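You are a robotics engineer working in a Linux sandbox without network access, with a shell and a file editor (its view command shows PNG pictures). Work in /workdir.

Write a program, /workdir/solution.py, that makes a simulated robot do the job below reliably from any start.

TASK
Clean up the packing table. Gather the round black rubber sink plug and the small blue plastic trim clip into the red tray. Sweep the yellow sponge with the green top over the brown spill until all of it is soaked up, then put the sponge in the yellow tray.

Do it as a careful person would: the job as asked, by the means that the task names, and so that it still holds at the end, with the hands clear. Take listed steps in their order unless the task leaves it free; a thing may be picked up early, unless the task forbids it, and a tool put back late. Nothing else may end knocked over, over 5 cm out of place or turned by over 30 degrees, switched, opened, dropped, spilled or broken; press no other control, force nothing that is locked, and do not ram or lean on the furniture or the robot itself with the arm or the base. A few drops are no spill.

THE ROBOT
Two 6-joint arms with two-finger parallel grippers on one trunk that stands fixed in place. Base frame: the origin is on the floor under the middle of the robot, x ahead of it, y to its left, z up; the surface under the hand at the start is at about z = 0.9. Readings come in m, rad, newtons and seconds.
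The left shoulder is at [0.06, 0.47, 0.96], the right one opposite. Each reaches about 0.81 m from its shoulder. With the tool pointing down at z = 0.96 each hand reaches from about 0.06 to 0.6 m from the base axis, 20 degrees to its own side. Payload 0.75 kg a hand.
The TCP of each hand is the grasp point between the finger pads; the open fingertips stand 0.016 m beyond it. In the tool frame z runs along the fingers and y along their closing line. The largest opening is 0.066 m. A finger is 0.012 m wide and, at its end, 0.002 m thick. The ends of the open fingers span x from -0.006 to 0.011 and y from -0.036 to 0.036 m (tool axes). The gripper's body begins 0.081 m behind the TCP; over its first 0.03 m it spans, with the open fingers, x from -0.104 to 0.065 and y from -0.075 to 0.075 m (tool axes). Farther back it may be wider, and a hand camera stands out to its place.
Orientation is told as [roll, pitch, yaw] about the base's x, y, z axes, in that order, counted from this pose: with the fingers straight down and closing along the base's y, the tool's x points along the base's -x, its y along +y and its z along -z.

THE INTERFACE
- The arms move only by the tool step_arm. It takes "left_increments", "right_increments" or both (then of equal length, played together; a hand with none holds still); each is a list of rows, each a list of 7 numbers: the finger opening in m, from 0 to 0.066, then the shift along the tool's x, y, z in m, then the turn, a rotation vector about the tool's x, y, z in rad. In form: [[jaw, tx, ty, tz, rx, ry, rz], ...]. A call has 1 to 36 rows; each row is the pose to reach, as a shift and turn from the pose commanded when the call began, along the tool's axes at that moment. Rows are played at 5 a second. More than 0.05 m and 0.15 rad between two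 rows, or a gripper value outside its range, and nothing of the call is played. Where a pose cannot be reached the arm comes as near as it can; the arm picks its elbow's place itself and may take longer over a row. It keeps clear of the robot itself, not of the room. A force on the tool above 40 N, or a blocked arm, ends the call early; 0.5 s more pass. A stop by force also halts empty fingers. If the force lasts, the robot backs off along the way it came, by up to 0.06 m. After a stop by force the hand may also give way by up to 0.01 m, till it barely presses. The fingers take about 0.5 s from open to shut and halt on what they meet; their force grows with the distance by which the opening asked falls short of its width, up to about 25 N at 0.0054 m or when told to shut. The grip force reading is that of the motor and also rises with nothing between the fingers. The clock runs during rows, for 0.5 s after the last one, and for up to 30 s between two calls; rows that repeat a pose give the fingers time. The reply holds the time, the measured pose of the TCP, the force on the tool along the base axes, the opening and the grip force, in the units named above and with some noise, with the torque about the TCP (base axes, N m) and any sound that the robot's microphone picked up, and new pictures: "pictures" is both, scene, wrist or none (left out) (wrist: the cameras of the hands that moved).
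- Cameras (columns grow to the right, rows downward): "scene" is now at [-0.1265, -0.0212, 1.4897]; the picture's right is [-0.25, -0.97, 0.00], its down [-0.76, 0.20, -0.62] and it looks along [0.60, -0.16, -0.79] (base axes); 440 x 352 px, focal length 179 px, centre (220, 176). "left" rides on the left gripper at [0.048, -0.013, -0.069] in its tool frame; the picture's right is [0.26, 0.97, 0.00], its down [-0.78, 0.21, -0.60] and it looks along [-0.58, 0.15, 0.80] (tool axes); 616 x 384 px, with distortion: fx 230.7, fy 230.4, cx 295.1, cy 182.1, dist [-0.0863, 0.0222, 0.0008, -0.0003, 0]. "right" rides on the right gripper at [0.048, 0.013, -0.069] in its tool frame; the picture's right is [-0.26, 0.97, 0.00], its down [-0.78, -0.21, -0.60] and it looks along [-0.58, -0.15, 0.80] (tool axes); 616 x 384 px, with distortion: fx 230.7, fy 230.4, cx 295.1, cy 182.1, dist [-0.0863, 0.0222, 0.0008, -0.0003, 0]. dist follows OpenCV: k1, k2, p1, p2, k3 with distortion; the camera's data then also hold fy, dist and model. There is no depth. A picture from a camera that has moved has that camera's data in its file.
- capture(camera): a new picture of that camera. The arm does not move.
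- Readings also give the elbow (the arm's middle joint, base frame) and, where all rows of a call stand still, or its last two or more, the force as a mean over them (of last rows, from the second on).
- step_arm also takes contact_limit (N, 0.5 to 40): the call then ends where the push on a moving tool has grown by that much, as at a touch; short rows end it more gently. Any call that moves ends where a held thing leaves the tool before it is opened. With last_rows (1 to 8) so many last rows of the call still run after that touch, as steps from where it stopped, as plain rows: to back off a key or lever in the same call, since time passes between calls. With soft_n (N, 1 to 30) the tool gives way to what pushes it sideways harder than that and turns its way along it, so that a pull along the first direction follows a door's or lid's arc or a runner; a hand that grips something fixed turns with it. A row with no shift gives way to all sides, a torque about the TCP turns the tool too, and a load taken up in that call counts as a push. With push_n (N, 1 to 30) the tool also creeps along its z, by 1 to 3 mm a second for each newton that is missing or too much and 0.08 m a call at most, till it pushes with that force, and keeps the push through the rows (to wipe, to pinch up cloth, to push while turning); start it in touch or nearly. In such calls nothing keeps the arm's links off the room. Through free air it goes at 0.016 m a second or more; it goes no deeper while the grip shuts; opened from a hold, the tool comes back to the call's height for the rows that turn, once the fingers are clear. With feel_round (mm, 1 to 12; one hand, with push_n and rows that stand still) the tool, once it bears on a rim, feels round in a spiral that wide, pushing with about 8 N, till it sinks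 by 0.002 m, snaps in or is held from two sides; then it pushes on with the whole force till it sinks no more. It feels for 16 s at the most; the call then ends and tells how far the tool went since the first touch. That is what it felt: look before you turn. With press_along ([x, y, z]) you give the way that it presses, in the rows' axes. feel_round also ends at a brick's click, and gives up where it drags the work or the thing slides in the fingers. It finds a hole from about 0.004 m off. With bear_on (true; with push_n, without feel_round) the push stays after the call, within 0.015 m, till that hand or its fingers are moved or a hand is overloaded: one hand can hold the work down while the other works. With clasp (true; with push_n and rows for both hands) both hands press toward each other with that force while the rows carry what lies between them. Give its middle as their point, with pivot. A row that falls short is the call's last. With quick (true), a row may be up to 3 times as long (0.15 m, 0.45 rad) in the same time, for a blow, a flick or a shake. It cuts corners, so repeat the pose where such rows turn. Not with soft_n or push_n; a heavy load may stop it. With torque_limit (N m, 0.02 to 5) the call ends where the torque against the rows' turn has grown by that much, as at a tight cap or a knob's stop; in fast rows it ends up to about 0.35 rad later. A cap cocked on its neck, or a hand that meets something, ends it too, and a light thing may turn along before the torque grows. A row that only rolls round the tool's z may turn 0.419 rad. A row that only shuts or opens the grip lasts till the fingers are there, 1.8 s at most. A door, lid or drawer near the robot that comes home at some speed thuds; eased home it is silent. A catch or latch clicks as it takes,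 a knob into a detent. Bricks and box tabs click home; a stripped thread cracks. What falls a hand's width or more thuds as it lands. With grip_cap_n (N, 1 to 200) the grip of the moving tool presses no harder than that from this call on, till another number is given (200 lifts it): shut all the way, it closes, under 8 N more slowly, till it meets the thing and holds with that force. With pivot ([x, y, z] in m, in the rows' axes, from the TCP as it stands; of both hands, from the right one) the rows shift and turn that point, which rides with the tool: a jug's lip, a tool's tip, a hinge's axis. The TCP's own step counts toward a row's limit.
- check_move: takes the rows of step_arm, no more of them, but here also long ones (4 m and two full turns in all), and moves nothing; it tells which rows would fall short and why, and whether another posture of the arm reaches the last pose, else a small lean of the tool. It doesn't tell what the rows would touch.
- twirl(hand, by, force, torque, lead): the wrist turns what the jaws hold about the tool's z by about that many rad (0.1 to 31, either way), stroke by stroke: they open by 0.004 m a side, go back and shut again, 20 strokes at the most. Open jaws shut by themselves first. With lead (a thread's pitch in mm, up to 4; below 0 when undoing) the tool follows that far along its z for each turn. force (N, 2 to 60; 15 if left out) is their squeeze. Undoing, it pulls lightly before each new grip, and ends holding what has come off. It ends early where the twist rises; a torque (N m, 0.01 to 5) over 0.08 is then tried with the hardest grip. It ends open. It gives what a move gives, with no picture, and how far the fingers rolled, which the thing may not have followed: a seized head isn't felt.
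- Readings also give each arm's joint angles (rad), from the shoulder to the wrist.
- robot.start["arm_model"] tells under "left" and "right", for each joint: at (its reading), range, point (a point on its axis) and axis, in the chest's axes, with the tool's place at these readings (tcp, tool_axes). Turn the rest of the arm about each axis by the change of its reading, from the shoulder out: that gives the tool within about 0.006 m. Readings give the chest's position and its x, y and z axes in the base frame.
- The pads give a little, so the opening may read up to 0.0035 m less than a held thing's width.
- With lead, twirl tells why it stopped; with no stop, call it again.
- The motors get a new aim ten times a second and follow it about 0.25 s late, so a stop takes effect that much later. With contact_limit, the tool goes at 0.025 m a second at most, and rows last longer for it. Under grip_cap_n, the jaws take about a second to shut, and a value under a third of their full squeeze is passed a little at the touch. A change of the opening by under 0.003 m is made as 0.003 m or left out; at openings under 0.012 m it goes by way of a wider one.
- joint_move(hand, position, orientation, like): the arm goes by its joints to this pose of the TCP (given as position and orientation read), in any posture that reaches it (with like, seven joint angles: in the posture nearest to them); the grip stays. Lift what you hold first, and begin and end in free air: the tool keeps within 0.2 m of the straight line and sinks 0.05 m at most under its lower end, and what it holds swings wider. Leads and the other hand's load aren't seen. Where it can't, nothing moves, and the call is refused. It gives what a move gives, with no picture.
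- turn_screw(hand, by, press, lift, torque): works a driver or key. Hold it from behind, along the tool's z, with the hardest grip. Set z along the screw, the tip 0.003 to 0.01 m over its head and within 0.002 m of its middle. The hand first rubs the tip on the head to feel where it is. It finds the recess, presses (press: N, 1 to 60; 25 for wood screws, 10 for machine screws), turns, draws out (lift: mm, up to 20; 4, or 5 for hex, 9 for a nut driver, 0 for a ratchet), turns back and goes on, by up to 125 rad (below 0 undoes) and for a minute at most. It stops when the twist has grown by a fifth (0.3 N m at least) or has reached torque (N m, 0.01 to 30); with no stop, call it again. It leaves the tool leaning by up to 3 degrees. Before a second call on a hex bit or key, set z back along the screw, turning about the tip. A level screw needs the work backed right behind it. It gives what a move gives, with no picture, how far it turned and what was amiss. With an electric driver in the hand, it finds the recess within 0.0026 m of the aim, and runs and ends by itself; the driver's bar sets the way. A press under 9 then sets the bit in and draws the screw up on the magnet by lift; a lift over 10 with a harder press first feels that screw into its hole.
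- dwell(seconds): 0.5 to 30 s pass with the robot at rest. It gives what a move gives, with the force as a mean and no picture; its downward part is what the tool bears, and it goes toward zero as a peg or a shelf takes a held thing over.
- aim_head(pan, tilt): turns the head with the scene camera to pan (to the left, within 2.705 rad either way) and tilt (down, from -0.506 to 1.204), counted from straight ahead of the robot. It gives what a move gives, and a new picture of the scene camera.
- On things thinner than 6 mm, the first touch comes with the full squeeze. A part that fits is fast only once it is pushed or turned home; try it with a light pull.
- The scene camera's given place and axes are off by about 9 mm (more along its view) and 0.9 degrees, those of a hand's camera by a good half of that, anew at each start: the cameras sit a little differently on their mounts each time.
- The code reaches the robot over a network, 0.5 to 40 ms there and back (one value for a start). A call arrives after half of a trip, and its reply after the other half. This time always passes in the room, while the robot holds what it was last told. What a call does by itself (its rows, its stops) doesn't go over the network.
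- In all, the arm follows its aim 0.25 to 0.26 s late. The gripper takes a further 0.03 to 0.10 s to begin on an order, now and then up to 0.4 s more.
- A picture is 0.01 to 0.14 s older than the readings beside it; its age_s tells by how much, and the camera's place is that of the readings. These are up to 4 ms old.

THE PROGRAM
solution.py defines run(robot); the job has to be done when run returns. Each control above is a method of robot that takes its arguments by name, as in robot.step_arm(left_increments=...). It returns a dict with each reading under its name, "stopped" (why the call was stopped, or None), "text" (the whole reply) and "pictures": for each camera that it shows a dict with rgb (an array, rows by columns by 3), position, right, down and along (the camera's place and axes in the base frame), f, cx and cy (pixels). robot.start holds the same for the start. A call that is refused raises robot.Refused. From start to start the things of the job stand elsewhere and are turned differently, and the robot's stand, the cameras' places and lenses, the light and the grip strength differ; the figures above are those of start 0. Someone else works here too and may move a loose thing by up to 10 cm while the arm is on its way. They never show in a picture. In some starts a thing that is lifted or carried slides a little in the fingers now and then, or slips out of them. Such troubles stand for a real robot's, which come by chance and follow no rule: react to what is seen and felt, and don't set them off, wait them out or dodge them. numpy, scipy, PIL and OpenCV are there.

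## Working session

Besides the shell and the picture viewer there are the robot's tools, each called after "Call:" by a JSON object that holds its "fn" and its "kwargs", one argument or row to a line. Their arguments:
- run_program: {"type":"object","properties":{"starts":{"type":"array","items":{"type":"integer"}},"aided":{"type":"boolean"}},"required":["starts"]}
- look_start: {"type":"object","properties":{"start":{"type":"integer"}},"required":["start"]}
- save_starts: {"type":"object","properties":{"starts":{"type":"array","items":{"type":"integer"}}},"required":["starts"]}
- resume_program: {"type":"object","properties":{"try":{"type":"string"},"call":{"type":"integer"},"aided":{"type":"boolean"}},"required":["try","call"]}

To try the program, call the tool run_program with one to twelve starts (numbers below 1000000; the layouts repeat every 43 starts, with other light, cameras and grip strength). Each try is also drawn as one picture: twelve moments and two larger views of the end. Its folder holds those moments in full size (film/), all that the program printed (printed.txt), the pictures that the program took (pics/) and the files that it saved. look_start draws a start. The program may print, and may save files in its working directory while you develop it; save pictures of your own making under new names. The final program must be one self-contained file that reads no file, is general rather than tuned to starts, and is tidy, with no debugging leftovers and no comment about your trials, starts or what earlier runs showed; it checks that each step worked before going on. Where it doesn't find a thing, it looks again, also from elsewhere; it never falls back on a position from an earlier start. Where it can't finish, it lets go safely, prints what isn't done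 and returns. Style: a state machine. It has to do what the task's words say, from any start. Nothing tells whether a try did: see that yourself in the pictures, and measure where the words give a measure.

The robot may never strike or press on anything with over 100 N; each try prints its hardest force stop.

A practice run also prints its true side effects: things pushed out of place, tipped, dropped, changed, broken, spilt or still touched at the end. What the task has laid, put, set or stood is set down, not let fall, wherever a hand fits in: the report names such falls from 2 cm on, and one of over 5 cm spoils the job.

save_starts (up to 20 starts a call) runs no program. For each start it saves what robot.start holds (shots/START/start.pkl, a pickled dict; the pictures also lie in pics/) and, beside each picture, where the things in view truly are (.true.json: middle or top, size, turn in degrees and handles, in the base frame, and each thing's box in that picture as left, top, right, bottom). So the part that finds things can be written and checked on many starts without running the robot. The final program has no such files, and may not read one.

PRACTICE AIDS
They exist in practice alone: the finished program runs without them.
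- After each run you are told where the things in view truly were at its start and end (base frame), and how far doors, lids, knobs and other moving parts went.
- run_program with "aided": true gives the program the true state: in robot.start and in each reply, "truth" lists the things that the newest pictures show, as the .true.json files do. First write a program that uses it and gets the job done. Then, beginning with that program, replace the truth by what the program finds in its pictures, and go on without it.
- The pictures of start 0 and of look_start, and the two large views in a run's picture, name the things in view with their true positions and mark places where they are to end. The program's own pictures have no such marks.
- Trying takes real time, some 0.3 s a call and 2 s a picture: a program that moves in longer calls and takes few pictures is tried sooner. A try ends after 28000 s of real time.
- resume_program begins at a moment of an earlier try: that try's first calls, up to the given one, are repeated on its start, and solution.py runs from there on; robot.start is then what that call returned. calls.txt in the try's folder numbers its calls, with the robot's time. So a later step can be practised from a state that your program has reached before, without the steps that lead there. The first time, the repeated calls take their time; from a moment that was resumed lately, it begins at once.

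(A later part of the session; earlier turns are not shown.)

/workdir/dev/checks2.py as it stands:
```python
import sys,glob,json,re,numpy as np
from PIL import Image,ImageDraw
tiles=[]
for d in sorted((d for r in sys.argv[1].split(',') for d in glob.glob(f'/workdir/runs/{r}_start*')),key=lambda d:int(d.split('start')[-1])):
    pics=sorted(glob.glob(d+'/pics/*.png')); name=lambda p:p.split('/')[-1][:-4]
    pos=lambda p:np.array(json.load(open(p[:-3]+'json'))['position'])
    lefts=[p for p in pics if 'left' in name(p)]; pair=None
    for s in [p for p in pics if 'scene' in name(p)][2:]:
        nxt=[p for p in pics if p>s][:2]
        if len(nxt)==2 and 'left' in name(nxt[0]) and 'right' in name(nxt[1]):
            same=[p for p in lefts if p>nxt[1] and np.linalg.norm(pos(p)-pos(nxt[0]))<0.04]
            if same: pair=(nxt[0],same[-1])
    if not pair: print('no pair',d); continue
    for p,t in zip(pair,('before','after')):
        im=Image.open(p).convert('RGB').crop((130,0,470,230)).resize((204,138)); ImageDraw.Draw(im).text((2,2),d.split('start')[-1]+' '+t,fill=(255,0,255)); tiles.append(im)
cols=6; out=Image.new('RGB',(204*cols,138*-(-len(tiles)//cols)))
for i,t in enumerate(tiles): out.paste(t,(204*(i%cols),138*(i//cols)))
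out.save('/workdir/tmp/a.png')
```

View /workdir/tmp/a.png

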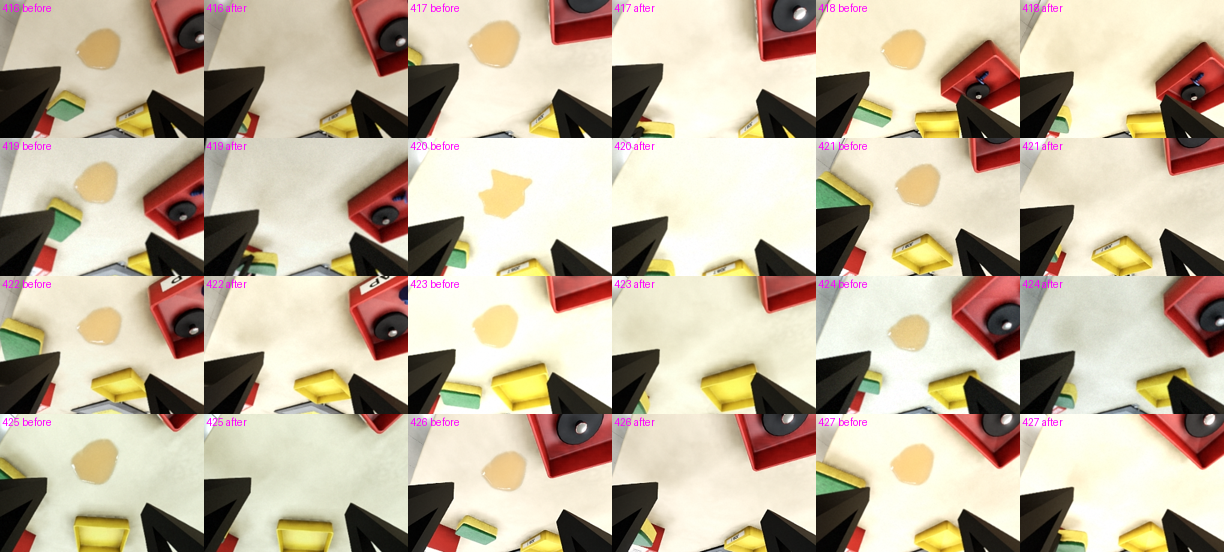

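Call:
{"fn": "run_program", "kwargs": {
  "starts": [428,429,430,431,432,433,434,435,436,437,438,439]
}}

```text
start 428: the program ran to its end; ended at 256 s after 145 calls; force stops 0; side effects: none; picture: runs/078_start428/film.png
truly, at the start (base frame, m): trim clip middle [0.479, 0.26, 0.909], turned 141.0 degrees; parts tray middle [0.497, -0.013, 0.92], turned -171.0 degrees; sink plug middle [0.598, 0.211, 0.91], turned -150.0 degrees; sponge middle [0.317, -0.284, 0.916]; parts tray middle [0.513, -0.251, 0.915], turned 22.0 degrees; brake pad box middle [0.38, -0.45, 0.937], turned -86.0 degrees
truly, at the end (base frame, m): trim clip middle [0.485, -0.001, 0.913], turned 114.0 degrees; parts tray middle [0.496, -0.01, 0.92], turned -171.0 degrees; sink plug middle [0.519, -0.028, 0.914], turned 172.0 degrees; sponge middle [0.511, -0.25, 0.92]; parts tray middle [0.513, -0.251, 0.915], turned 22.0 degrees; brake pad box middle [0.38, -0.45, 0.937], turned -86.0 degrees; fuel filter box middle [0.38, -0.63, 0.97], turned -98.0 degrees
truly, parts that move: top packing table drawer slides from 0 (shut) to 336 (open) mm: 0 at the start, 0 to 0 on the way, 0 at the end; scanner clear key slides from 0 (shut) to 4 (open) mm: -0 at the start, -0 to -0 on the way, -0 at the end; second packing table drawer slides from 0 (shut) to 336 (open) mm: 0 at the start, 0 to 0 on the way, 0 at the end
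The job is done.

start 429: the program ran to its end; ended at 272 s after 148 calls; force stops 0; side effects: none; picture: runs/078_start429/film.png
truly, at the start (base frame, m): trim clip middle [0.288, 0.197, 0.909], turned 97.0 degrees; parts tray middle [0.462, 0.088, 0.92], turned -62.0 degrees; sink plug middle [0.523, 0.228, 0.91], turned 94.0 degrees; sponge middle [0.349, -0.249, 0.916]; parts tray middle [0.594, -0.166, 0.915], turned -162.0 degrees; brake pad box middle [0.38, -0.45, 0.937], turned -86.0 degrees
truly, at the end (base frame, m): trim clip middle [0.447, 0.111, 0.913], turned 128.0 degrees; parts tray middle [0.46, 0.087, 0.92], turned -61.0 degrees; sink plug middle [0.484, 0.079, 0.914], turned 98.0 degrees; sponge middle [0.596, -0.169, 0.92]; parts tray middle [0.594, -0.166, 0.915], turned -162.0 degrees; brake pad box middle [0.38, -0.45, 0.937], turned -86.0 degrees; fuel filter box middle [0.38, -0.63, 0.97], turned -98.0 degrees
truly, parts that move: top packing table drawer slides from 0 (shut) to 336 (open) mm: 0 at the start, 0 to 0 on the way, 0 at the end; second packing table drawer slides from 0 (shut) to 336 (open) mm: 0 at the start, 0 to 0 on the way, 0 at the end
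PICK_PART: the trim clip is not where it was
The job is done.

start 430: the program ran to its end; ended at 322 s after 192 calls; force stops 0; side effects: none; picture: runs/078_start430/film.png
truly, at the start (base frame, m): parts tray middle [0.317, 0.02, 0.92], turned 177.0 degrees; sink plug middle [0.507, 0.098, 0.91], turned 132.0 degrees; sponge middle [0.404, -0.312, 0.916]; parts tray middle [0.637, -0.13, 0.915], turned -99.0 degrees; brake pad box middle [0.38, -0.45, 0.937], turned -86.0 degrees
truly, at the end (base frame, m): parts tray middle [0.313, 0.02, 0.92], turned 177.0 degrees; sink plug middle [0.33, 0.0, 0.914], turned 123.0 degrees; sponge middle [0.644, -0.131, 0.92]; parts tray middle [0.641, -0.131, 0.915], turned -99.0 degrees; brake pad box middle [0.38, -0.45, 0.937], turned -86.0 degrees; fuel filter box middle [0.38, -0.63, 0.97], turned -98.0 degrees
truly, parts that move: top packing table drawer slides from 0 (shut) to 336 (open) mm: 0 at the start, 0 to 0 on the way, 0 at the end; scanner clear key slides from 0 (shut) to 4 (open) mm: -0 at the start, -0 to -0 on the way, -0 at the end; second packing table drawer slides from 0 (shut) to 336 (open) mm: 0 at the start, 0 to 0 on the way, 0 at the end
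The job is done.

start 431: the program ran to its end; ended at 281 s after 167 calls; force stops 0; side effects: none; picture: runs/078_start431/film.png
truly, at the start (base frame, m): trim clip middle [0.465, 0.32, 0.909], turned -179.0 degrees; parts tray middle [0.539, 0.078, 0.92], turned 39.0 degrees; sink plug middle [0.496, 0.253, 0.91], turned -90.0 degrees; sponge middle [0.421, -0.244, 0.916]; parts tray middle [0.622, -0.154, 0.915], turned -99.0 degrees; brake pad box middle [0.43, -0.4, 0.937], turned -86.0 degrees
truly, at the end (base frame, m): trim clip middle [0.518, 0.086, 0.913], turned 120.0 degrees; parts tray middle [0.533, 0.076, 0.92], turned 39.0 degrees; sink plug middle [0.558, 0.074, 0.914], turned -68.0 degrees; sponge middle [0.622, -0.152, 0.92]; parts tray middle [0.622, -0.154, 0.915], turned -99.0 degrees; fuel filter box middle [0.43, -0.58, 0.97], turned -98.0 degrees; brake pad box middle [0.43, -0.4, 0.937], turned -86.0 degrees; parts tray middle [0.42, -0.8, 0.93], turned -90.0 degrees
truly, parts that move: top packing table drawer slides from 0 (shut) to 336 (open) mm: 0 at the start, 0 to 0 on the way, 0 at the end; second packing table drawer slides from 0 (shut) to 336 (open) mm: 0 at the start, 0 to 0 on the way, 0 at the end; scanner clear key slides from 0 (shut) to 4 (open) mm: -0 at the start, -0 to -0 on the way, -0 at the end
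The job is done.

start 432: the program ran to its end; ended at 275 s after 153 calls; force stops 0; side effects: none; picture: runs/078_start432/film.png
truly, at the start (base frame, m): trim clip middle [0.452, 0.233, 0.909], turned -128.0 degrees; parts tray middle [0.437, 0.016, 0.92], turned 168.0 degrees; sink plug middle [0.47, 0.154, 0.91], turned 16.0 degrees; sponge middle [0.356, -0.293, 0.916]; parts tray middle [0.604, -0.159, 0.915], turned -42.0 degrees; brake pad box middle [0.38, -0.45, 0.937], turned -86.0 degrees
truly, at the end (base frame, m): trim clip middle [0.425, 0.025, 0.913], turned 168.0 degrees; parts tray middle [0.441, 0.02, 0.92], turned 168.0 degrees; sink plug middle [0.456, 0.001, 0.914], turned 3.0 degrees; sponge middle [0.61, -0.16, 0.92]; parts tray middle [0.604, -0.159, 0.915], turned -43.0 degrees; brake pad box middle [0.38, -0.45, 0.937], turned -86.0 degrees; fuel filter box middle [0.38, -0.63, 0.97], turned -98.0 degrees
truly, parts that move: top packing table drawer slides from 0 (shut) to 336 (open) mm: 0 at the start, 0 to 0 on the way, 0 at the end; second packing table drawer slides from 0 (shut) to 336 (open) mm: 0 at the start, 0 to 0 on the way, 0 at the end
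The job is done.

start 433: the program ran to its end; ended at 256 s after 146 calls; force stops 0; side effects: none; picture: runs/078_start433/film.png
truly, at the start (base frame, m): parts tray middle [0.426, 0.131, 0.92], turned -27.0 degrees; sink plug middle [0.665, 0.199, 0.91], turned -20.0 degrees; sponge middle [0.319, -0.189, 0.916]; parts tray middle [0.617, -0.133, 0.915], turned -152.0 degrees; brake pad box middle [0.38, -0.4, 0.937], turned -86.0 degrees
truly, at the end (base frame, m): parts tray middle [0.421, 0.136, 0.92], turned -27.0 degrees; sink plug middle [0.427, 0.118, 0.914], turned -66.0 degrees; sponge middle [0.617, -0.133, 0.92]; parts tray middle [0.617, -0.133, 0.915], turned -152.0 degrees; fuel filter box middle [0.38, -0.58, 0.97], turned -98.0 degrees; brake pad box middle [0.38, -0.4, 0.937], turned -86.0 degrees; parts tray middle [0.37, -0.8, 0.93], turned -90.0 degrees
truly, parts that move: top packing table drawer slides from 0 (shut) to 336 (open) mm: 0 at the start, 0 to 0 on the way, 0 at the end; second packing table drawer slides from 0 (shut) to 336 (open) mm: 0 at the start, 0 to 0 on the way, 0 at the end; scanner clear key slides from 0 (shut) to 4 (open) mm: -0 at the start, -0 to -0 on the way, -0 at the end
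The job is done.

start 434: the program ran to its end; ended at 260 s after 147 calls; force stops 0; side effects: none; picture: runs/078_start434/film.png
truly, at the start (base frame, m): trim clip middle [0.366, 0.077, 0.909], turned -149.0 degrees; parts tray middle [0.538, -0.014, 0.92], turned 8.0 degrees; sink plug middle [0.579, 0.187, 0.91], turned 46.0 degrees; sponge middle [0.353, -0.273, 0.916]; parts tray middle [0.619, -0.206, 0.915], turned -33.0 degrees; brake pad box middle [0.43, -0.45, 0.937], turned -86.0 degrees
truly, at the end (base frame, m): trim clip middle [0.529, -0.019, 0.918], turned 122.0 degrees; parts tray middle [0.532, -0.018, 0.92], turned 9.0 degrees; sink plug middle [0.548, -0.045, 0.914], turned 36.0 degrees; sponge middle [0.617, -0.203, 0.92]; parts tray middle [0.619, -0.206, 0.915], turned -33.0 degrees; brake pad box middle [0.43, -0.45, 0.937], turned -86.0 degrees; fuel filter box middle [0.43, -0.63, 0.97], turned -98.0 degrees
truly, parts that move: top packing table drawer slides from 0 (shut) to 336 (open) mm: 0 at the start, 0 to 0 on the way, 0 at the end; second packing table drawer slides from 0 (shut) to 336 (open) mm: 0 at the start, 0 to 0 on the way, 0 at the end; scanner clear key slides from 0 (shut) to 4 (open) mm: -0 at the start, -0 to -0 on the way, -0 at the end
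The job is done.

start 435: the program ran to its end; ended at 269 s after 152 calls; force stops 0; side effects: none; picture: runs/078_start435/film.png
truly, at the start (base frame, m): trim clip middle [0.381, 0.169, 0.909], turned -91.0 degrees; parts tray middle [0.427, 0.074, 0.92], turned -103.0 degrees; sink plug middle [0.463, 0.301, 0.91], turned -143.0 degrees; sponge middle [0.302, -0.181, 0.916]; parts tray middle [0.505, -0.204, 0.915], turned -43.0 degrees; brake pad box middle [0.38, -0.4, 0.937], turned -86.0 degrees
truly, at the end (base frame, m): trim clip middle [0.406, 0.081, 0.913], turned -16.0 degrees; parts tray middle [0.428, 0.077, 0.92], turned -103.0 degrees; sink plug middle [0.44, 0.055, 0.914], turned 177.0 degrees; sponge middle [0.506, -0.207, 0.92]; parts tray middle [0.505, -0.204, 0.915], turned -43.0 degrees; fuel filter box middle [0.38, -0.58, 0.97], turned -98.0 degrees; brake pad box middle [0.38, -0.4, 0.937], turned -86.0 degrees; parts tray middle [0.37, -0.8, 0.93], turned -90.0 degrees
truly, parts that move: top packing table drawer slides from 0 (shut) to 336 (open) mm: 0 at the start, 0 to 0 on the way, 0 at the end; scanner clear key slides from 0 (shut) to 4 (open) mm: -0 at the start, -0 to -0 on the way, -0 at the end; second packing table drawer slides from 0 (shut) to 336 (open) mm: 0 at the start, 0 to 0 on the way, 0 at the end
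PICK_PART: the sink plug is not where it was
The job is done.

start 436: the program ran to its end; ended at 307 s after 173 calls; force stops 0; side effects: none; picture: runs/078_start436/film.png
truly, at the start (base frame, m): trim clip middle [0.384, 0.262, 0.909], turned 12.0 degrees; parts tray middle [0.349, 0.16, 0.92], turned 175.0 degrees; sink plug middle [0.578, 0.256, 0.91], turned -68.0 degrees; sponge middle [0.388, -0.161, 0.916]; parts tray middle [0.596, -0.08, 0.915], turned -93.0 degrees; brake pad box middle [0.38, -0.35, 0.937], turned -86.0 degrees
truly, at the end (base frame, m): trim clip middle [0.325, 0.155, 0.913], turned -5.0 degrees; parts tray middle [0.35, 0.163, 0.92], turned 175.0 degrees; sink plug middle [0.368, 0.144, 0.914], turned -95.0 degrees; sponge middle [0.595, -0.075, 0.92]; parts tray middle [0.596, -0.08, 0.915], turned -93.0 degrees; fuel filter box middle [0.38, -0.53, 0.97], turned -98.0 degrees; brake pad box middle [0.38, -0.35, 0.937], turned -86.0 degrees; parts tray middle [0.37, -0.75, 0.93], turned -90.0 degrees
truly, parts that move: top packing table drawer slides from 0 (shut) to 336 (open) mm: 0 at the start, 0 to 0 on the way, 0 at the end; scanner clear key slides from 0 (shut) to 4 (open) mm: -0 at the start, -0 to -0 on the way, -0 at the end; second packing table drawer slides from 0 (shut) to 336 (open) mm: 0 at the start, 0 to 0 on the way, 0 at the end
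The job is done.

start 437: the program ran to its end; ended at 264 s after 145 calls; force stops 0; side effects: none; picture: runs/078_start437/film.png
truly, at the start (base frame, m): trim clip middle [0.378, 0.203, 0.909], turned 28.0 degrees; parts tray middle [0.472, 0.055, 0.92], turned 0.0 degrees; sink plug middle [0.526, 0.167, 0.91], turned -20.0 degrees; sponge middle [0.349, -0.264, 0.916]; parts tray middle [0.597, -0.155, 0.915], turned 10.0 degrees; brake pad box middle [0.38, -0.45, 0.937], turned -86.0 degrees
truly, at the end (base frame, m): trim clip middle [0.463, 0.074, 0.913], turned -91.0 degrees; parts tray middle [0.466, 0.057, 0.92], turned 1.0 degrees; sink plug middle [0.472, 0.03, 0.914], turned 14.0 degrees; sponge middle [0.595, -0.156, 0.92]; parts tray middle [0.597, -0.155, 0.915], turned 10.0 degrees; brake pad box middle [0.38, -0.45, 0.937], turned -86.0 degrees; fuel filter box middle [0.38, -0.63, 0.97], turned -98.0 degrees
truly, parts that move: top packing table drawer slides from 0 (shut) to 336 (open) mm: 0 at the start, 0 to 0 on the way, 0 at the end; second packing table drawer slides from 0 (shut) to 336 (open) mm: 0 at the start, 0 to 0 on the way, 0 at the end
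The job is done.

start 438: the program ran to its end; ended at 295 s after 171 calls; force stops 0; side effects: none; picture: runs/078_start438/film.png
truly, at the start (base frame, m): trim clip middle [0.497, 0.209, 0.909], turned 7.0 degrees; parts tray middle [0.476, 0.081, 0.92], turned -38.0 degrees; sink plug middle [0.665, 0.185, 0.91], turned 162.0 degrees; sponge middle [0.413, -0.248, 0.916]; parts tray middle [0.596, -0.099, 0.915], turned -81.0 degrees; brake pad box middle [0.43, -0.4, 0.937], turned -86.0 degrees
truly, at the end (base frame, m): trim clip middle [0.461, 0.094, 0.913], turned -38.0 degrees; parts tray middle [0.475, 0.074, 0.92], turned -38.0 degrees; sink plug middle [0.481, 0.057, 0.914], turned 96.0 degrees; sponge middle [0.599, -0.101, 0.92]; parts tray middle [0.596, -0.099, 0.915], turned -81.0 degrees; fuel filter box middle [0.43, -0.58, 0.97], turned -98.0 degrees; brake pad box middle [0.43, -0.4, 0.937], turned -86.0 degrees; parts tray middle [0.42, -0.8, 0.93], turned -90.0 degrees
truly, parts that move: top packing table drawer slides from 0 (shut) to 336 (open) mm: 0 at the start, 0 to 0 on the way, 0 at the end; second packing table drawer slides from 0 (shut) to 336 (open) mm: 0 at the start, 0 to 0 on the way, 0 at the end; scanner clear key slides from 0 (shut) to 4 (open) mm: -0 at the start, -0 to -0 on the way, -0 at the end
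PICK_PART: the sink plug is not where it was
The job is done.

start 439: the program ran to its end; ended at 268 s after 149 calls; force stops 0; side effects: none; picture: runs/078_start439/film.png
truly, at the start (base frame, m): trim clip middle [0.403, 0.127, 0.909], turned -127.0 degrees; parts tray middle [0.508, 0.049, 0.92], turned -53.0 degrees; sink plug middle [0.615, 0.261, 0.91], turned -48.0 degrees; sponge middle [0.496, -0.244, 0.916]; parts tray middle [0.637, -0.189, 0.915], turned 48.0 degrees; brake pad box middle [0.48, -0.45, 0.937], turned -86.0 degrees
truly, at the end (base frame, m): trim clip middle [0.508, 0.024, 0.913], turned -81.0 degrees; parts tray middle [0.507, 0.056, 0.92], turned -50.0 degrees; sink plug middle [0.503, 0.065, 0.914], turned -79.0 degrees; sponge middle [0.639, -0.186, 0.92]; parts tray middle [0.636, -0.189, 0.915], turned 47.0 degrees; brake pad box middle [0.48, -0.45, 0.937], turned -86.0 degrees; fuel filter box middle [0.48, -0.63, 0.97], turned -98.0 degrees
truly, parts that move: top packing table drawer slides from 0 (shut) to 336 (open) mm: 0 at the start, 0 to 0 on the way, 0 at the end; second packing table drawer slides from 0 (shut) to 336 (open) mm: 0 at the start, 0 to 0 on the way, 0 at the end
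The job is done.
```

```bash
cd /workdir; python3 dev/checks2.py 078; python3 - <<'E'
import glob,json,numpy as np
from PIL import Image,ImageDraw
tiles=[]
for s in (430,433,434):
    pics=sorted(glob.glob(f'/workdir/runs/078_start{s}/pics/*.png'))
    k=[i for i,p in enumerate(pics) if 'right' in p.split('/')[-1] and i>6][0]
    p=pics[k-1]; im=Image.open(p).convert('RGB').crop((170,0,450,200)); ImageDraw.Draw(im).text((2,2),f"{s} {p.split('/')[-1]}",fill=(0,0,255)); tiles.append(im)
a=Image.open('/workdir/tmp/a.png'); o=Image.new('RGB',(a.width,a.height+200)); o.paste(a,(0,0))
for i,t in enumerate(tiles): o.paste(t,(280*i,a.height))
o.save('/workdir/tmp/c.png')
E
```

```text
(no output)
```

View /workdir/tmp/c.png

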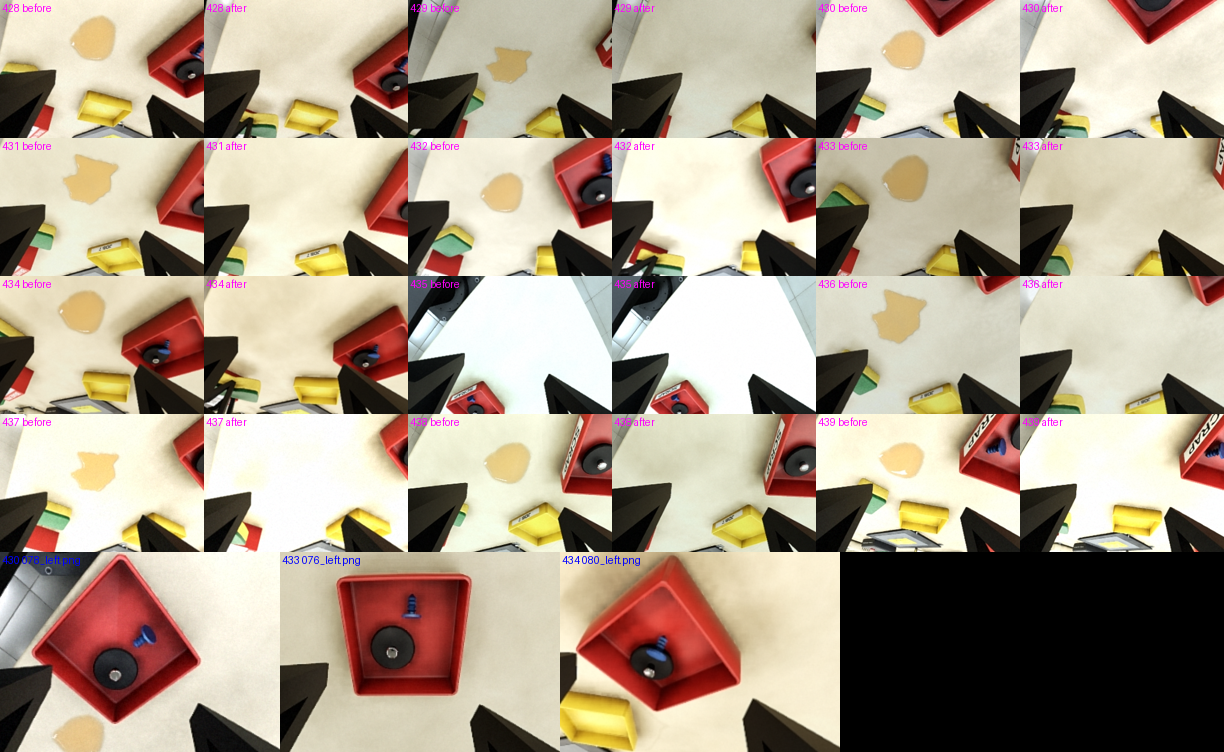

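```bash
cd /workdir; ls runs/078_start435/pics | grep png | tr '\n' ' ' | sed 's/.png//g'; python3 - <<'E'
import glob
from PIL import Image,ImageDraw
pics=sorted(glob.glob('/workdir/runs/078_start435/pics/*.png'))
sc=[i for i,p in enumerate(pics) if 'scene' in p.split('/')[-1]]
sel=pics[sc[2]:sc[2]+5]+[p for p in pics[sc[2]+5:] if 'right' not in p.split('/')[-1]][:5]
o=Image.new('RGB',(4*308,192*3))
for i,p in enumerate(sel):
    im=Image.open(p).convert('RGB'); im.thumbnail((308,192)); ImageDraw.Draw(im).text((2,2),p.split('/')[-1],fill=(255,0,255)); o.paste(im,(308*(i%4),192*(i//4)))
im=Image.open(sorted(glob.glob('/workdir/runs/078_start435/film/*.png'))[-1]).convert('RGB'); im.thumbnail((616,192)); o.paste(im,(616,384))
o.save('/workdir/tmp/c.png')
E
```

```text
000_left 000_right 000_scene 001_left 002_right 004_scene 005_left 006_left 008_left 009_left 011_left 013_left 014_left 016_left 028_left 046_left 048_left 049_left 050_left 052_left 053_left 067_left 083_left 086_right 087_right 088_left 093_scene 094_left 097_right 098_right 099_right 102_right 103_right 104_right 105_right 106_right 107_right 108_right 110_right 111_right 112_right 113_right 114_right 119_right 142_right 144_scene 147_left 148_right 149_left 157_left 163_right 174_right 178_right 180_right 
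```

View /workdir/tmp/c.png

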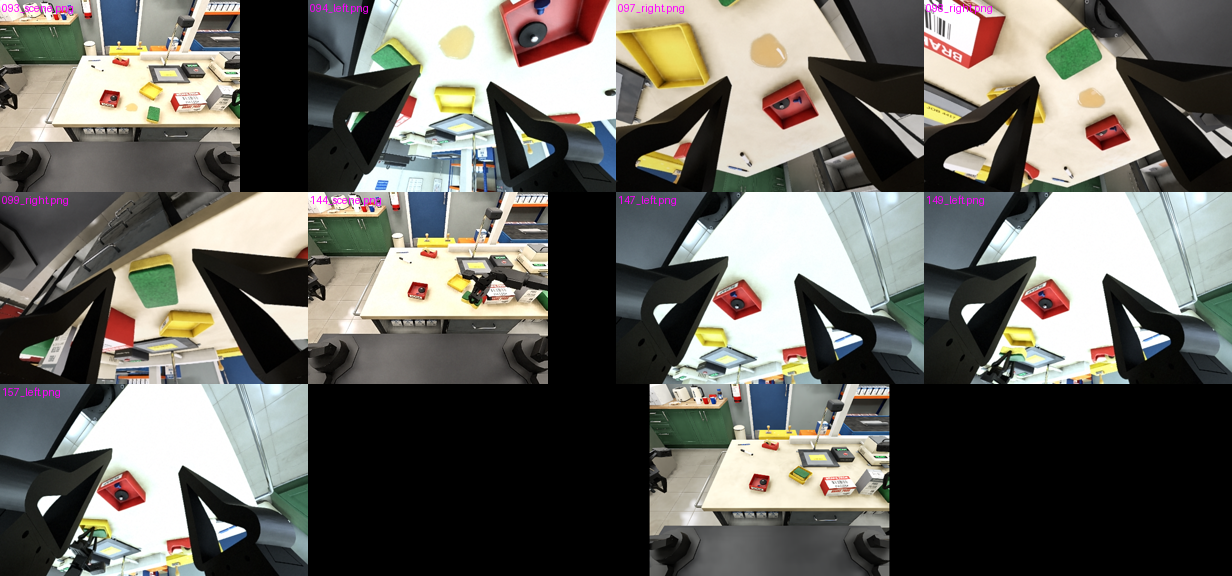

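```bash
cd /workdir; python3 - <<'E'
from PIL import Image
import glob
o=Image.new('RGB',(3*400,280))
for i,p in enumerate(['pics/093_scene.png','pics/144_scene.png','film/'+sorted(glob.glob('/workdir/runs/078_start435/film/*.png'))[-1].split('/')[-1]]):
    im=Image.open('/workdir/runs/078_start435/'+p).convert('RGB').resize((440,352)); o.paste(im.crop((190,155,290,225)).resize((400,280),Image.BICUBIC),(400*i,0))
o.save('/workdir/tmp/c.png')
E
```

```text
(no output)
```

View /workdir/tmp/c.png

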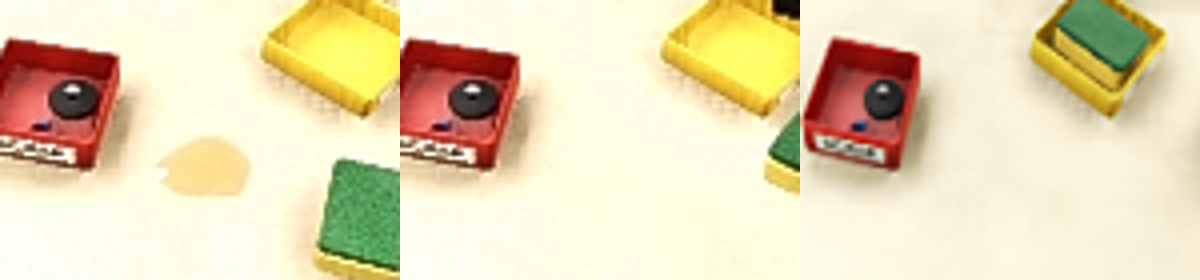

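Call:
{"fn": "run_program", "kwargs": {
  "starts": [440,441,442,443,444,445,446,447,448,449,450,451]
}}

```text
start 440: the program ran to its end; ended at 272 s after 161 calls; force stops 0; side effects: none; picture: runs/079_start440/film.png
truly, at the start (base frame, m): trim clip middle [0.369, 0.324, 0.909], turned -165.0 degrees; parts tray middle [0.449, 0.218, 0.92], turned 36.0 degrees; sink plug middle [0.631, 0.24, 0.91], turned -68.0 degrees; sponge middle [0.409, -0.198, 0.916]; parts tray middle [0.568, -0.135, 0.915], turned -38.0 degrees; brake pad box middle [0.43, -0.35, 0.937], turned -86.0 degrees
truly, at the end (base frame, m): trim clip middle [0.426, 0.232, 0.913], turned 124.0 degrees; parts tray middle [0.445, 0.215, 0.92], turned 37.0 degrees; sink plug middle [0.469, 0.209, 0.914], turned -57.0 degrees; sponge middle [0.567, -0.139, 0.92]; parts tray middle [0.568, -0.135, 0.915], turned -38.0 degrees; fuel filter box middle [0.43, -0.53, 0.97], turned -98.0 degrees; brake pad box middle [0.43, -0.35, 0.937], turned -86.0 degrees; parts tray middle [0.42, -0.75, 0.93], turned -90.0 degrees
truly, parts that move: top packing table drawer slides from 0 (shut) to 336 (open) mm: 0 at the start, 0 to 0 on the way, 0 at the end; second packing table drawer slides from 0 (shut) to 336 (open) mm: 0 at the start, 0 to 0 on the way, 0 at the end; scanner clear key slides from 0 (shut) to 4 (open) mm: -0 at the start, -0 to -0 on the way, -0 at the end
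The job is done.

start 441: the program ran to its end; ended at 262 s after 150 calls; force stops 0; side effects: none; picture: runs/079_start441/film.png
truly, at the start (base frame, m): trim clip middle [0.481, 0.203, 0.909], turned 24.0 degrees; parts tray middle [0.45, 0.096, 0.92], turned 90.0 degrees; sink plug middle [0.66, 0.209, 0.91], turned -61.0 degrees; sponge middle [0.403, -0.212, 0.916]; parts tray middle [0.553, -0.172, 0.915], turned -75.0 degrees; brake pad box middle [0.43, -0.4, 0.937], turned -86.0 degrees
truly, at the end (base frame, m): trim clip middle [0.425, 0.101, 0.913], turned -7.0 degrees; parts tray middle [0.451, 0.102, 0.92], turned 90.0 degrees; sink plug middle [0.468, 0.086, 0.914], turned -83.0 degrees; sponge middle [0.546, -0.164, 0.92]; parts tray middle [0.553, -0.172, 0.915], turned -75.0 degrees; fuel filter box middle [0.43, -0.58, 0.97], turned -98.0 degrees; brake pad box middle [0.43, -0.4, 0.937], turned -86.0 degrees; parts tray middle [0.42, -0.8, 0.93], turned -90.0 degrees
truly, parts that move: top packing table drawer slides from 0 (shut) to 336 (open) mm: 0 at the start, 0 to 0 on the way, 0 at the end; second packing table drawer slides from 0 (shut) to 336 (open) mm: 0 at the start, 0 to 0 on the way, 0 at the end
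STOW_SPONGE: the yellow tray is not where it was
The job is done.

start 442: the program ran to its end; ended at 255 s after 145 calls; force stops 0; side effects: none; picture: runs/079_start442/film.png
truly, at the start (base frame, m): trim clip middle [0.318, 0.247, 0.909], turned 75.0 degrees; parts tray middle [0.392, 0.039, 0.92], turned 125.0 degrees; sink plug middle [0.571, 0.037, 0.91], turned -6.0 degrees; sponge middle [0.368, -0.282, 0.916]; parts tray middle [0.597, -0.106, 0.915], turned 66.0 degrees; brake pad box middle [0.38, -0.45, 0.937], turned -86.0 degrees
truly, at the end (base frame, m): trim clip middle [0.371, 0.063, 0.913], turned 132.0 degrees; parts tray middle [0.392, 0.047, 0.92], turned 126.0 degrees; sink plug middle [0.414, 0.04, 0.914], turned 41.0 degrees; sponge middle [0.601, -0.105, 0.92]; parts tray middle [0.597, -0.106, 0.915], turned 66.0 degrees; brake pad box middle [0.38, -0.45, 0.937], turned -86.0 degrees; fuel filter box middle [0.38, -0.63, 0.97], turned -98.0 degrees
truly, parts that move: top packing table drawer slides from 0 (shut) to 336 (open) mm: 0 at the start, 0 to 0 on the way, 0 at the end; second packing table drawer slides from 0 (shut) to 336 (open) mm: 0 at the start, 0 to 0 on the way, 0 at the end
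The job is done.

start 443: the program ran to its end; ended at 263 s after 145 calls; force stops 0; side effects: none; picture: runs/079_start443/film.png
truly, at the start (base frame, m): trim clip middle [0.262, 0.181, 0.909], turned -55.0 degrees; parts tray middle [0.382, 0.145, 0.92], turned 92.0 degrees; sink plug middle [0.51, 0.198, 0.91], turned -119.0 degrees; sponge middle [0.424, -0.292, 0.916]; parts tray middle [0.666, -0.196, 0.915], turned -8.0 degrees; brake pad box middle [0.38, -0.45, 0.937], turned -86.0 degrees
truly, at the end (base frame, m): trim clip middle [0.368, 0.158, 0.913], turned -86.0 degrees; parts tray middle [0.375, 0.144, 0.92], turned 92.0 degrees; sink plug middle [0.389, 0.123, 0.914], turned -133.0 degrees; sponge middle [0.667, -0.196, 0.92]; parts tray middle [0.666, -0.196, 0.915], turned -8.0 degrees; brake pad box middle [0.38, -0.45, 0.937], turned -86.0 degrees; fuel filter box middle [0.38, -0.63, 0.97], turned -98.0 degrees
truly, parts that move: top packing table drawer slides from 0 (shut) to 336 (open) mm: 0 at the start, 0 to 0 on the way, 0 at the end; scanner clear key slides from 0 (shut) to 4 (open) mm: -0 at the start, -0 to -0 on the way, -0 at the end; second packing table drawer slides from 0 (shut) to 336 (open) mm: 0 at the start, 0 to 0 on the way, 0 at the end
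The job is done.

start 444: the program ran to its end; ended at 276 s after 149 calls; force stops 0; side effects: none; picture: runs/079_start444/film.png
truly, at the start (base frame, m): trim clip middle [0.48, 0.131, 0.909], turned 108.0 degrees; parts tray middle [0.445, 0.023, 0.92], turned 80.0 degrees; sink plug middle [0.572, 0.09, 0.91], turned -57.0 degrees; sponge middle [0.426, -0.33, 0.916]; parts tray middle [0.646, -0.164, 0.915], turned 27.0 degrees; brake pad box middle [0.43, -0.5, 0.937], turned -86.0 degrees
truly, at the end (base frame, m): trim clip middle [0.429, 0.03, 0.913], turned 177.0 degrees; parts tray middle [0.449, 0.023, 0.92], turned 80.0 degrees; sink plug middle [0.461, 0.007, 0.914], turned -31.0 degrees; sponge middle [0.649, -0.161, 0.92]; parts tray middle [0.646, -0.164, 0.915], turned 27.0 degrees; brake pad box middle [0.43, -0.5, 0.937], turned -86.0 degrees; fuel filter box middle [0.43, -0.68, 0.97], turned -98.0 degrees
truly, parts that move: top packing table drawer slides from 0 (shut) to 336 (open) mm: 0 at the start, 0 to 0 on the way, 0 at the end; second packing table drawer slides from 0 (shut) to 336 (open) mm: 0 at the start, 0 to 0 on the way, 0 at the end
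The job is done.

start 445: the program ran to its end; ended at 265 s after 148 calls; force stops 0; side effects: none; picture: runs/079_start445/film.png
truly, at the start (base frame, m): trim clip middle [0.352, 0.018, 0.909], turned -74.0 degrees; parts tray middle [0.465, 0.015, 0.92], turned 74.0 degrees; sink plug middle [0.545, 0.186, 0.91], turned 14.0 degrees; sponge middle [0.41, -0.262, 0.916]; parts tray middle [0.603, -0.182, 0.915], turned 117.0 degrees; brake pad box middle [0.38, -0.45, 0.937], turned -86.0 degrees
truly, at the end (base frame, m): trim clip middle [0.453, 0.03, 0.913], turned -14.0 degrees; parts tray middle [0.47, 0.021, 0.92], turned 74.0 degrees; sink plug middle [0.483, 0.001, 0.914], turned -16.0 degrees; sponge middle [0.604, -0.18, 0.92]; parts tray middle [0.603, -0.182, 0.915], turned 117.0 degrees; brake pad box middle [0.38, -0.45, 0.937], turned -86.0 degrees; fuel filter box middle [0.38, -0.63, 0.97], turned -98.0 degrees
truly, parts that move: top packing table drawer slides from 0 (shut) to 336 (open) mm: 0 at the start, 0 to 0 on the way, 0 at the end; second packing table drawer slides from 0 (shut) to 336 (open) mm: 0 at the start, 0 to 0 on the way, 0 at the end
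The job is done.

start 446: the program ran to its end; ended at 267 s after 146 calls; force stops 0; side effects: none; picture: runs/079_start446/film.png
truly, at the start (base frame, m): trim clip middle [0.493, 0.186, 0.909], turned 124.0 degrees; parts tray middle [0.378, 0.027, 0.92], turned 19.0 degrees; sink plug middle [0.563, 0.264, 0.91], turned -112.0 degrees; sponge middle [0.345, -0.261, 0.916]; parts tray middle [0.617, -0.16, 0.915], turned 160.0 degrees; brake pad box middle [0.38, -0.45, 0.937], turned -86.0 degrees
truly, at the end (base frame, m): trim clip middle [0.359, 0.048, 0.913], turned 98.0 degrees; parts tray middle [0.375, 0.026, 0.92], turned 19.0 degrees; sink plug middle [0.394, 0.012, 0.914], turned -116.0 degrees; sponge middle [0.618, -0.157, 0.92]; parts tray middle [0.617, -0.16, 0.915], turned 160.0 degrees; brake pad box middle [0.38, -0.45, 0.937], turned -86.0 degrees; fuel filter box middle [0.38, -0.63, 0.97], turned -98.0 degrees
truly, parts that move: top packing table drawer slides from 0 (shut) to 336 (open) mm: 0 at the start, 0 to 0 on the way, 0 at the end; second packing table drawer slides from 0 (shut) to 336 (open) mm: 0 at the start, 0 to 0 on the way, 0 at the end
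The job is done.

start 447: the program ran to its end; ended at 263 s after 145 calls; force stops 0; side effects: none; picture: runs/079_start447/film.png
truly, at the start (base frame, m): trim clip middle [0.336, 0.311, 0.909], turned -5.0 degrees; parts tray middle [0.451, 0.25, 0.92], turned -137.0 degrees; sink plug middle [0.627, 0.201, 0.91], turned -107.0 degrees; sponge middle [0.353, -0.188, 0.916]; parts tray middle [0.544, -0.135, 0.915], turned -25.0 degrees; brake pad box middle [0.38, -0.35, 0.937], turned -86.0 degrees
truly, at the end (base frame, m): trim clip middle [0.431, 0.269, 0.913], turned -48.0 degrees; parts tray middle [0.448, 0.251, 0.92], turned -137.0 degrees; sink plug middle [0.473, 0.253, 0.914], turned -80.0 degrees; sponge middle [0.543, -0.131, 0.92]; parts tray middle [0.544, -0.135, 0.915], turned -25.0 degrees; fuel filter box middle [0.38, -0.53, 0.97], turned -98.0 degrees; brake pad box middle [0.38, -0.35, 0.937], turned -86.0 degrees; parts tray middle [0.37, -0.75, 0.93], turned -90.0 degrees
truly, parts that move: top packing table drawer slides from 0 (shut) to 336 (open) mm: 0 at the start, 0 to 0 on the way, 0 at the end; scanner clear key slides from 0 (shut) to 4 (open) mm: -0 at the start, -0 to -0 on the way, -0 at the end; second packing table drawer slides from 0 (shut) to 336 (open) mm: 0 at the start, 0 to 0 on the way, 0 at the end
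PICK_PART: the sink plug is not where it was
The job is done.

start 448: the program ran to its end; ended at 304 s after 172 calls; force stops 0; side effects: none; picture: runs/079_start448/film.png
truly, at the start (base frame, m): trim clip middle [0.31, 0.104, 0.909], turned 83.0 degrees; parts tray middle [0.42, 0.102, 0.92], turned 136.0 degrees; sink plug middle [0.642, 0.207, 0.91], turned -97.0 degrees; sponge middle [0.381, -0.245, 0.916]; parts tray middle [0.577, -0.169, 0.915], turned 113.0 degrees; brake pad box middle [0.38, -0.4, 0.937], turned -86.0 degrees
truly, at the end (base frame, m): trim clip middle [0.406, 0.126, 0.913], turned 143.0 degrees; parts tray middle [0.417, 0.105, 0.92], turned 136.0 degrees; sink plug middle [0.424, 0.087, 0.914], turned -158.0 degrees; sponge middle [0.581, -0.171, 0.92]; parts tray middle [0.577, -0.169, 0.915], turned 113.0 degrees; fuel filter box middle [0.38, -0.58, 0.97], turned -98.0 degrees; brake pad box middle [0.38, -0.4, 0.937], turned -86.0 degrees; parts tray middle [0.37, -0.8, 0.93], turned -90.0 degrees
truly, parts that move: top packing table drawer slides from 0 (shut) to 336 (open) mm: 0 at the start, 0 to 0 on the way, 0 at the end; scanner clear key slides from 0 (shut) to 4 (open) mm: -0 at the start, -0 to -0 on the way, -0 at the end; second packing table drawer slides from 0 (shut) to 336 (open) mm: 0 at the start, 0 to 0 on the way, 0 at the end
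The job is done.

start 449: the program ran to its end; ended at 258 s after 144 calls; force stops 0; side effects: none; picture: runs/079_start449/film.png
truly, at the start (base frame, m): trim clip middle [0.483, 0.371, 0.909], turned -132.0 degrees; parts tray middle [0.383, 0.127, 0.92], turned 178.0 degrees; sink plug middle [0.503, 0.118, 0.91], turned 5.0 degrees; sponge middle [0.379, -0.186, 0.916]; parts tray middle [0.575, -0.059, 0.915], turned 32.0 degrees; brake pad box middle [0.43, -0.35, 0.937], turned -86.0 degrees
truly, at the end (base frame, m): trim clip middle [0.376, 0.144, 0.913], turned 88.0 degrees; parts tray middle [0.38, 0.127, 0.92], turned 178.0 degrees; sink plug middle [0.399, 0.109, 0.914], turned -20.0 degrees; sponge middle [0.573, -0.061, 0.92]; parts tray middle [0.575, -0.059, 0.915], turned 32.0 degrees; fuel filter box middle [0.43, -0.53, 0.97], turned -98.0 degrees; brake pad box middle [0.43, -0.35, 0.937], turned -86.0 degrees; parts tray middle [0.42, -0.75, 0.93], turned -90.0 degrees
truly, parts that move: top packing table drawer slides from 0 (shut) to 336 (open) mm: 0 at the start, 0 to 0 on the way, 0 at the end; second packing table drawer slides from 0 (shut) to 336 (open) mm: 0 at the start, 0 to 0 on the way, 0 at the end
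The job is done.

start 450: the program ran to its end; ended at 277 s after 150 calls; force stops 0; side effects: none; picture: runs/079_start450/film.png
truly, at the start (base frame, m): trim clip middle [0.479, 0.193, 0.909], turned 127.0 degrees; parts tray middle [0.417, 0.072, 0.92], turned -140.0 degrees; sink plug middle [0.566, 0.021, 0.91], turned 89.0 degrees; sponge middle [0.46, -0.298, 0.916]; parts tray middle [0.62, -0.147, 0.915], turned 144.0 degrees; brake pad box middle [0.38, -0.45, 0.937], turned -86.0 degrees
truly, at the end (base frame, m): trim clip middle [0.403, 0.098, 0.913], turned 140.0 degrees; parts tray middle [0.415, 0.075, 0.92], turned -141.0 degrees; sink plug middle [0.42, 0.059, 0.914], turned 52.0 degrees; sponge middle [0.622, -0.144, 0.92]; parts tray middle [0.62, -0.147, 0.915], turned 143.0 degrees; brake pad box middle [0.38, -0.45, 0.937], turned -86.0 degrees; fuel filter box middle [0.38, -0.63, 0.97], turned -98.0 degrees
truly, parts that move: top packing table drawer slides from 0 (shut) to 336 (open) mm: 0 at the start, 0 to 0 on the way, 0 at the end; second packing table drawer slides from 0 (shut) to 336 (open) mm: 0 at the start, 0 to 0 on the way, 0 at the end
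The job is done.

start 451: the program ran to its end; ended at 281 s after 162 calls; force stops 0; side effects: none; picture: runs/079_start451/film.png
truly, at the start (base frame, m): trim clip middle [0.38, 0.125, 0.909], turned -7.0 degrees; parts tray middle [0.488, 0.161, 0.92], turned -89.0 degrees; sink plug middle [0.538, -0.017, 0.91], turned 109.0 degrees; sponge middle [0.432, -0.273, 0.916]; parts tray middle [0.562, -0.161, 0.915], turned -98.0 degrees; brake pad box middle [0.38, -0.45, 0.937], turned -86.0 degrees
truly, at the end (base frame, m): trim clip middle [0.46, 0.166, 0.913], turned -4.0 degrees; parts tray middle [0.488, 0.159, 0.92], turned -89.0 degrees; sink plug middle [0.502, 0.145, 0.914], turned 82.0 degrees; sponge middle [0.564, -0.163, 0.92]; parts tray middle [0.562, -0.161, 0.915], turned -98.0 degrees; brake pad box middle [0.38, -0.45, 0.937], turned -86.0 degrees; fuel filter box middle [0.38, -0.63, 0.97], turned -98.0 degrees
truly, parts that move: top packing table drawer slides from 0 (shut) to 336 (open) mm: 0 at the start, 0 to 0 on the way, 0 at the end; second packing table drawer slides from 0 (shut) to 336 (open) mm: 0 at the start, 0 to 0 on the way, 0 at the end
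The job is done.
```

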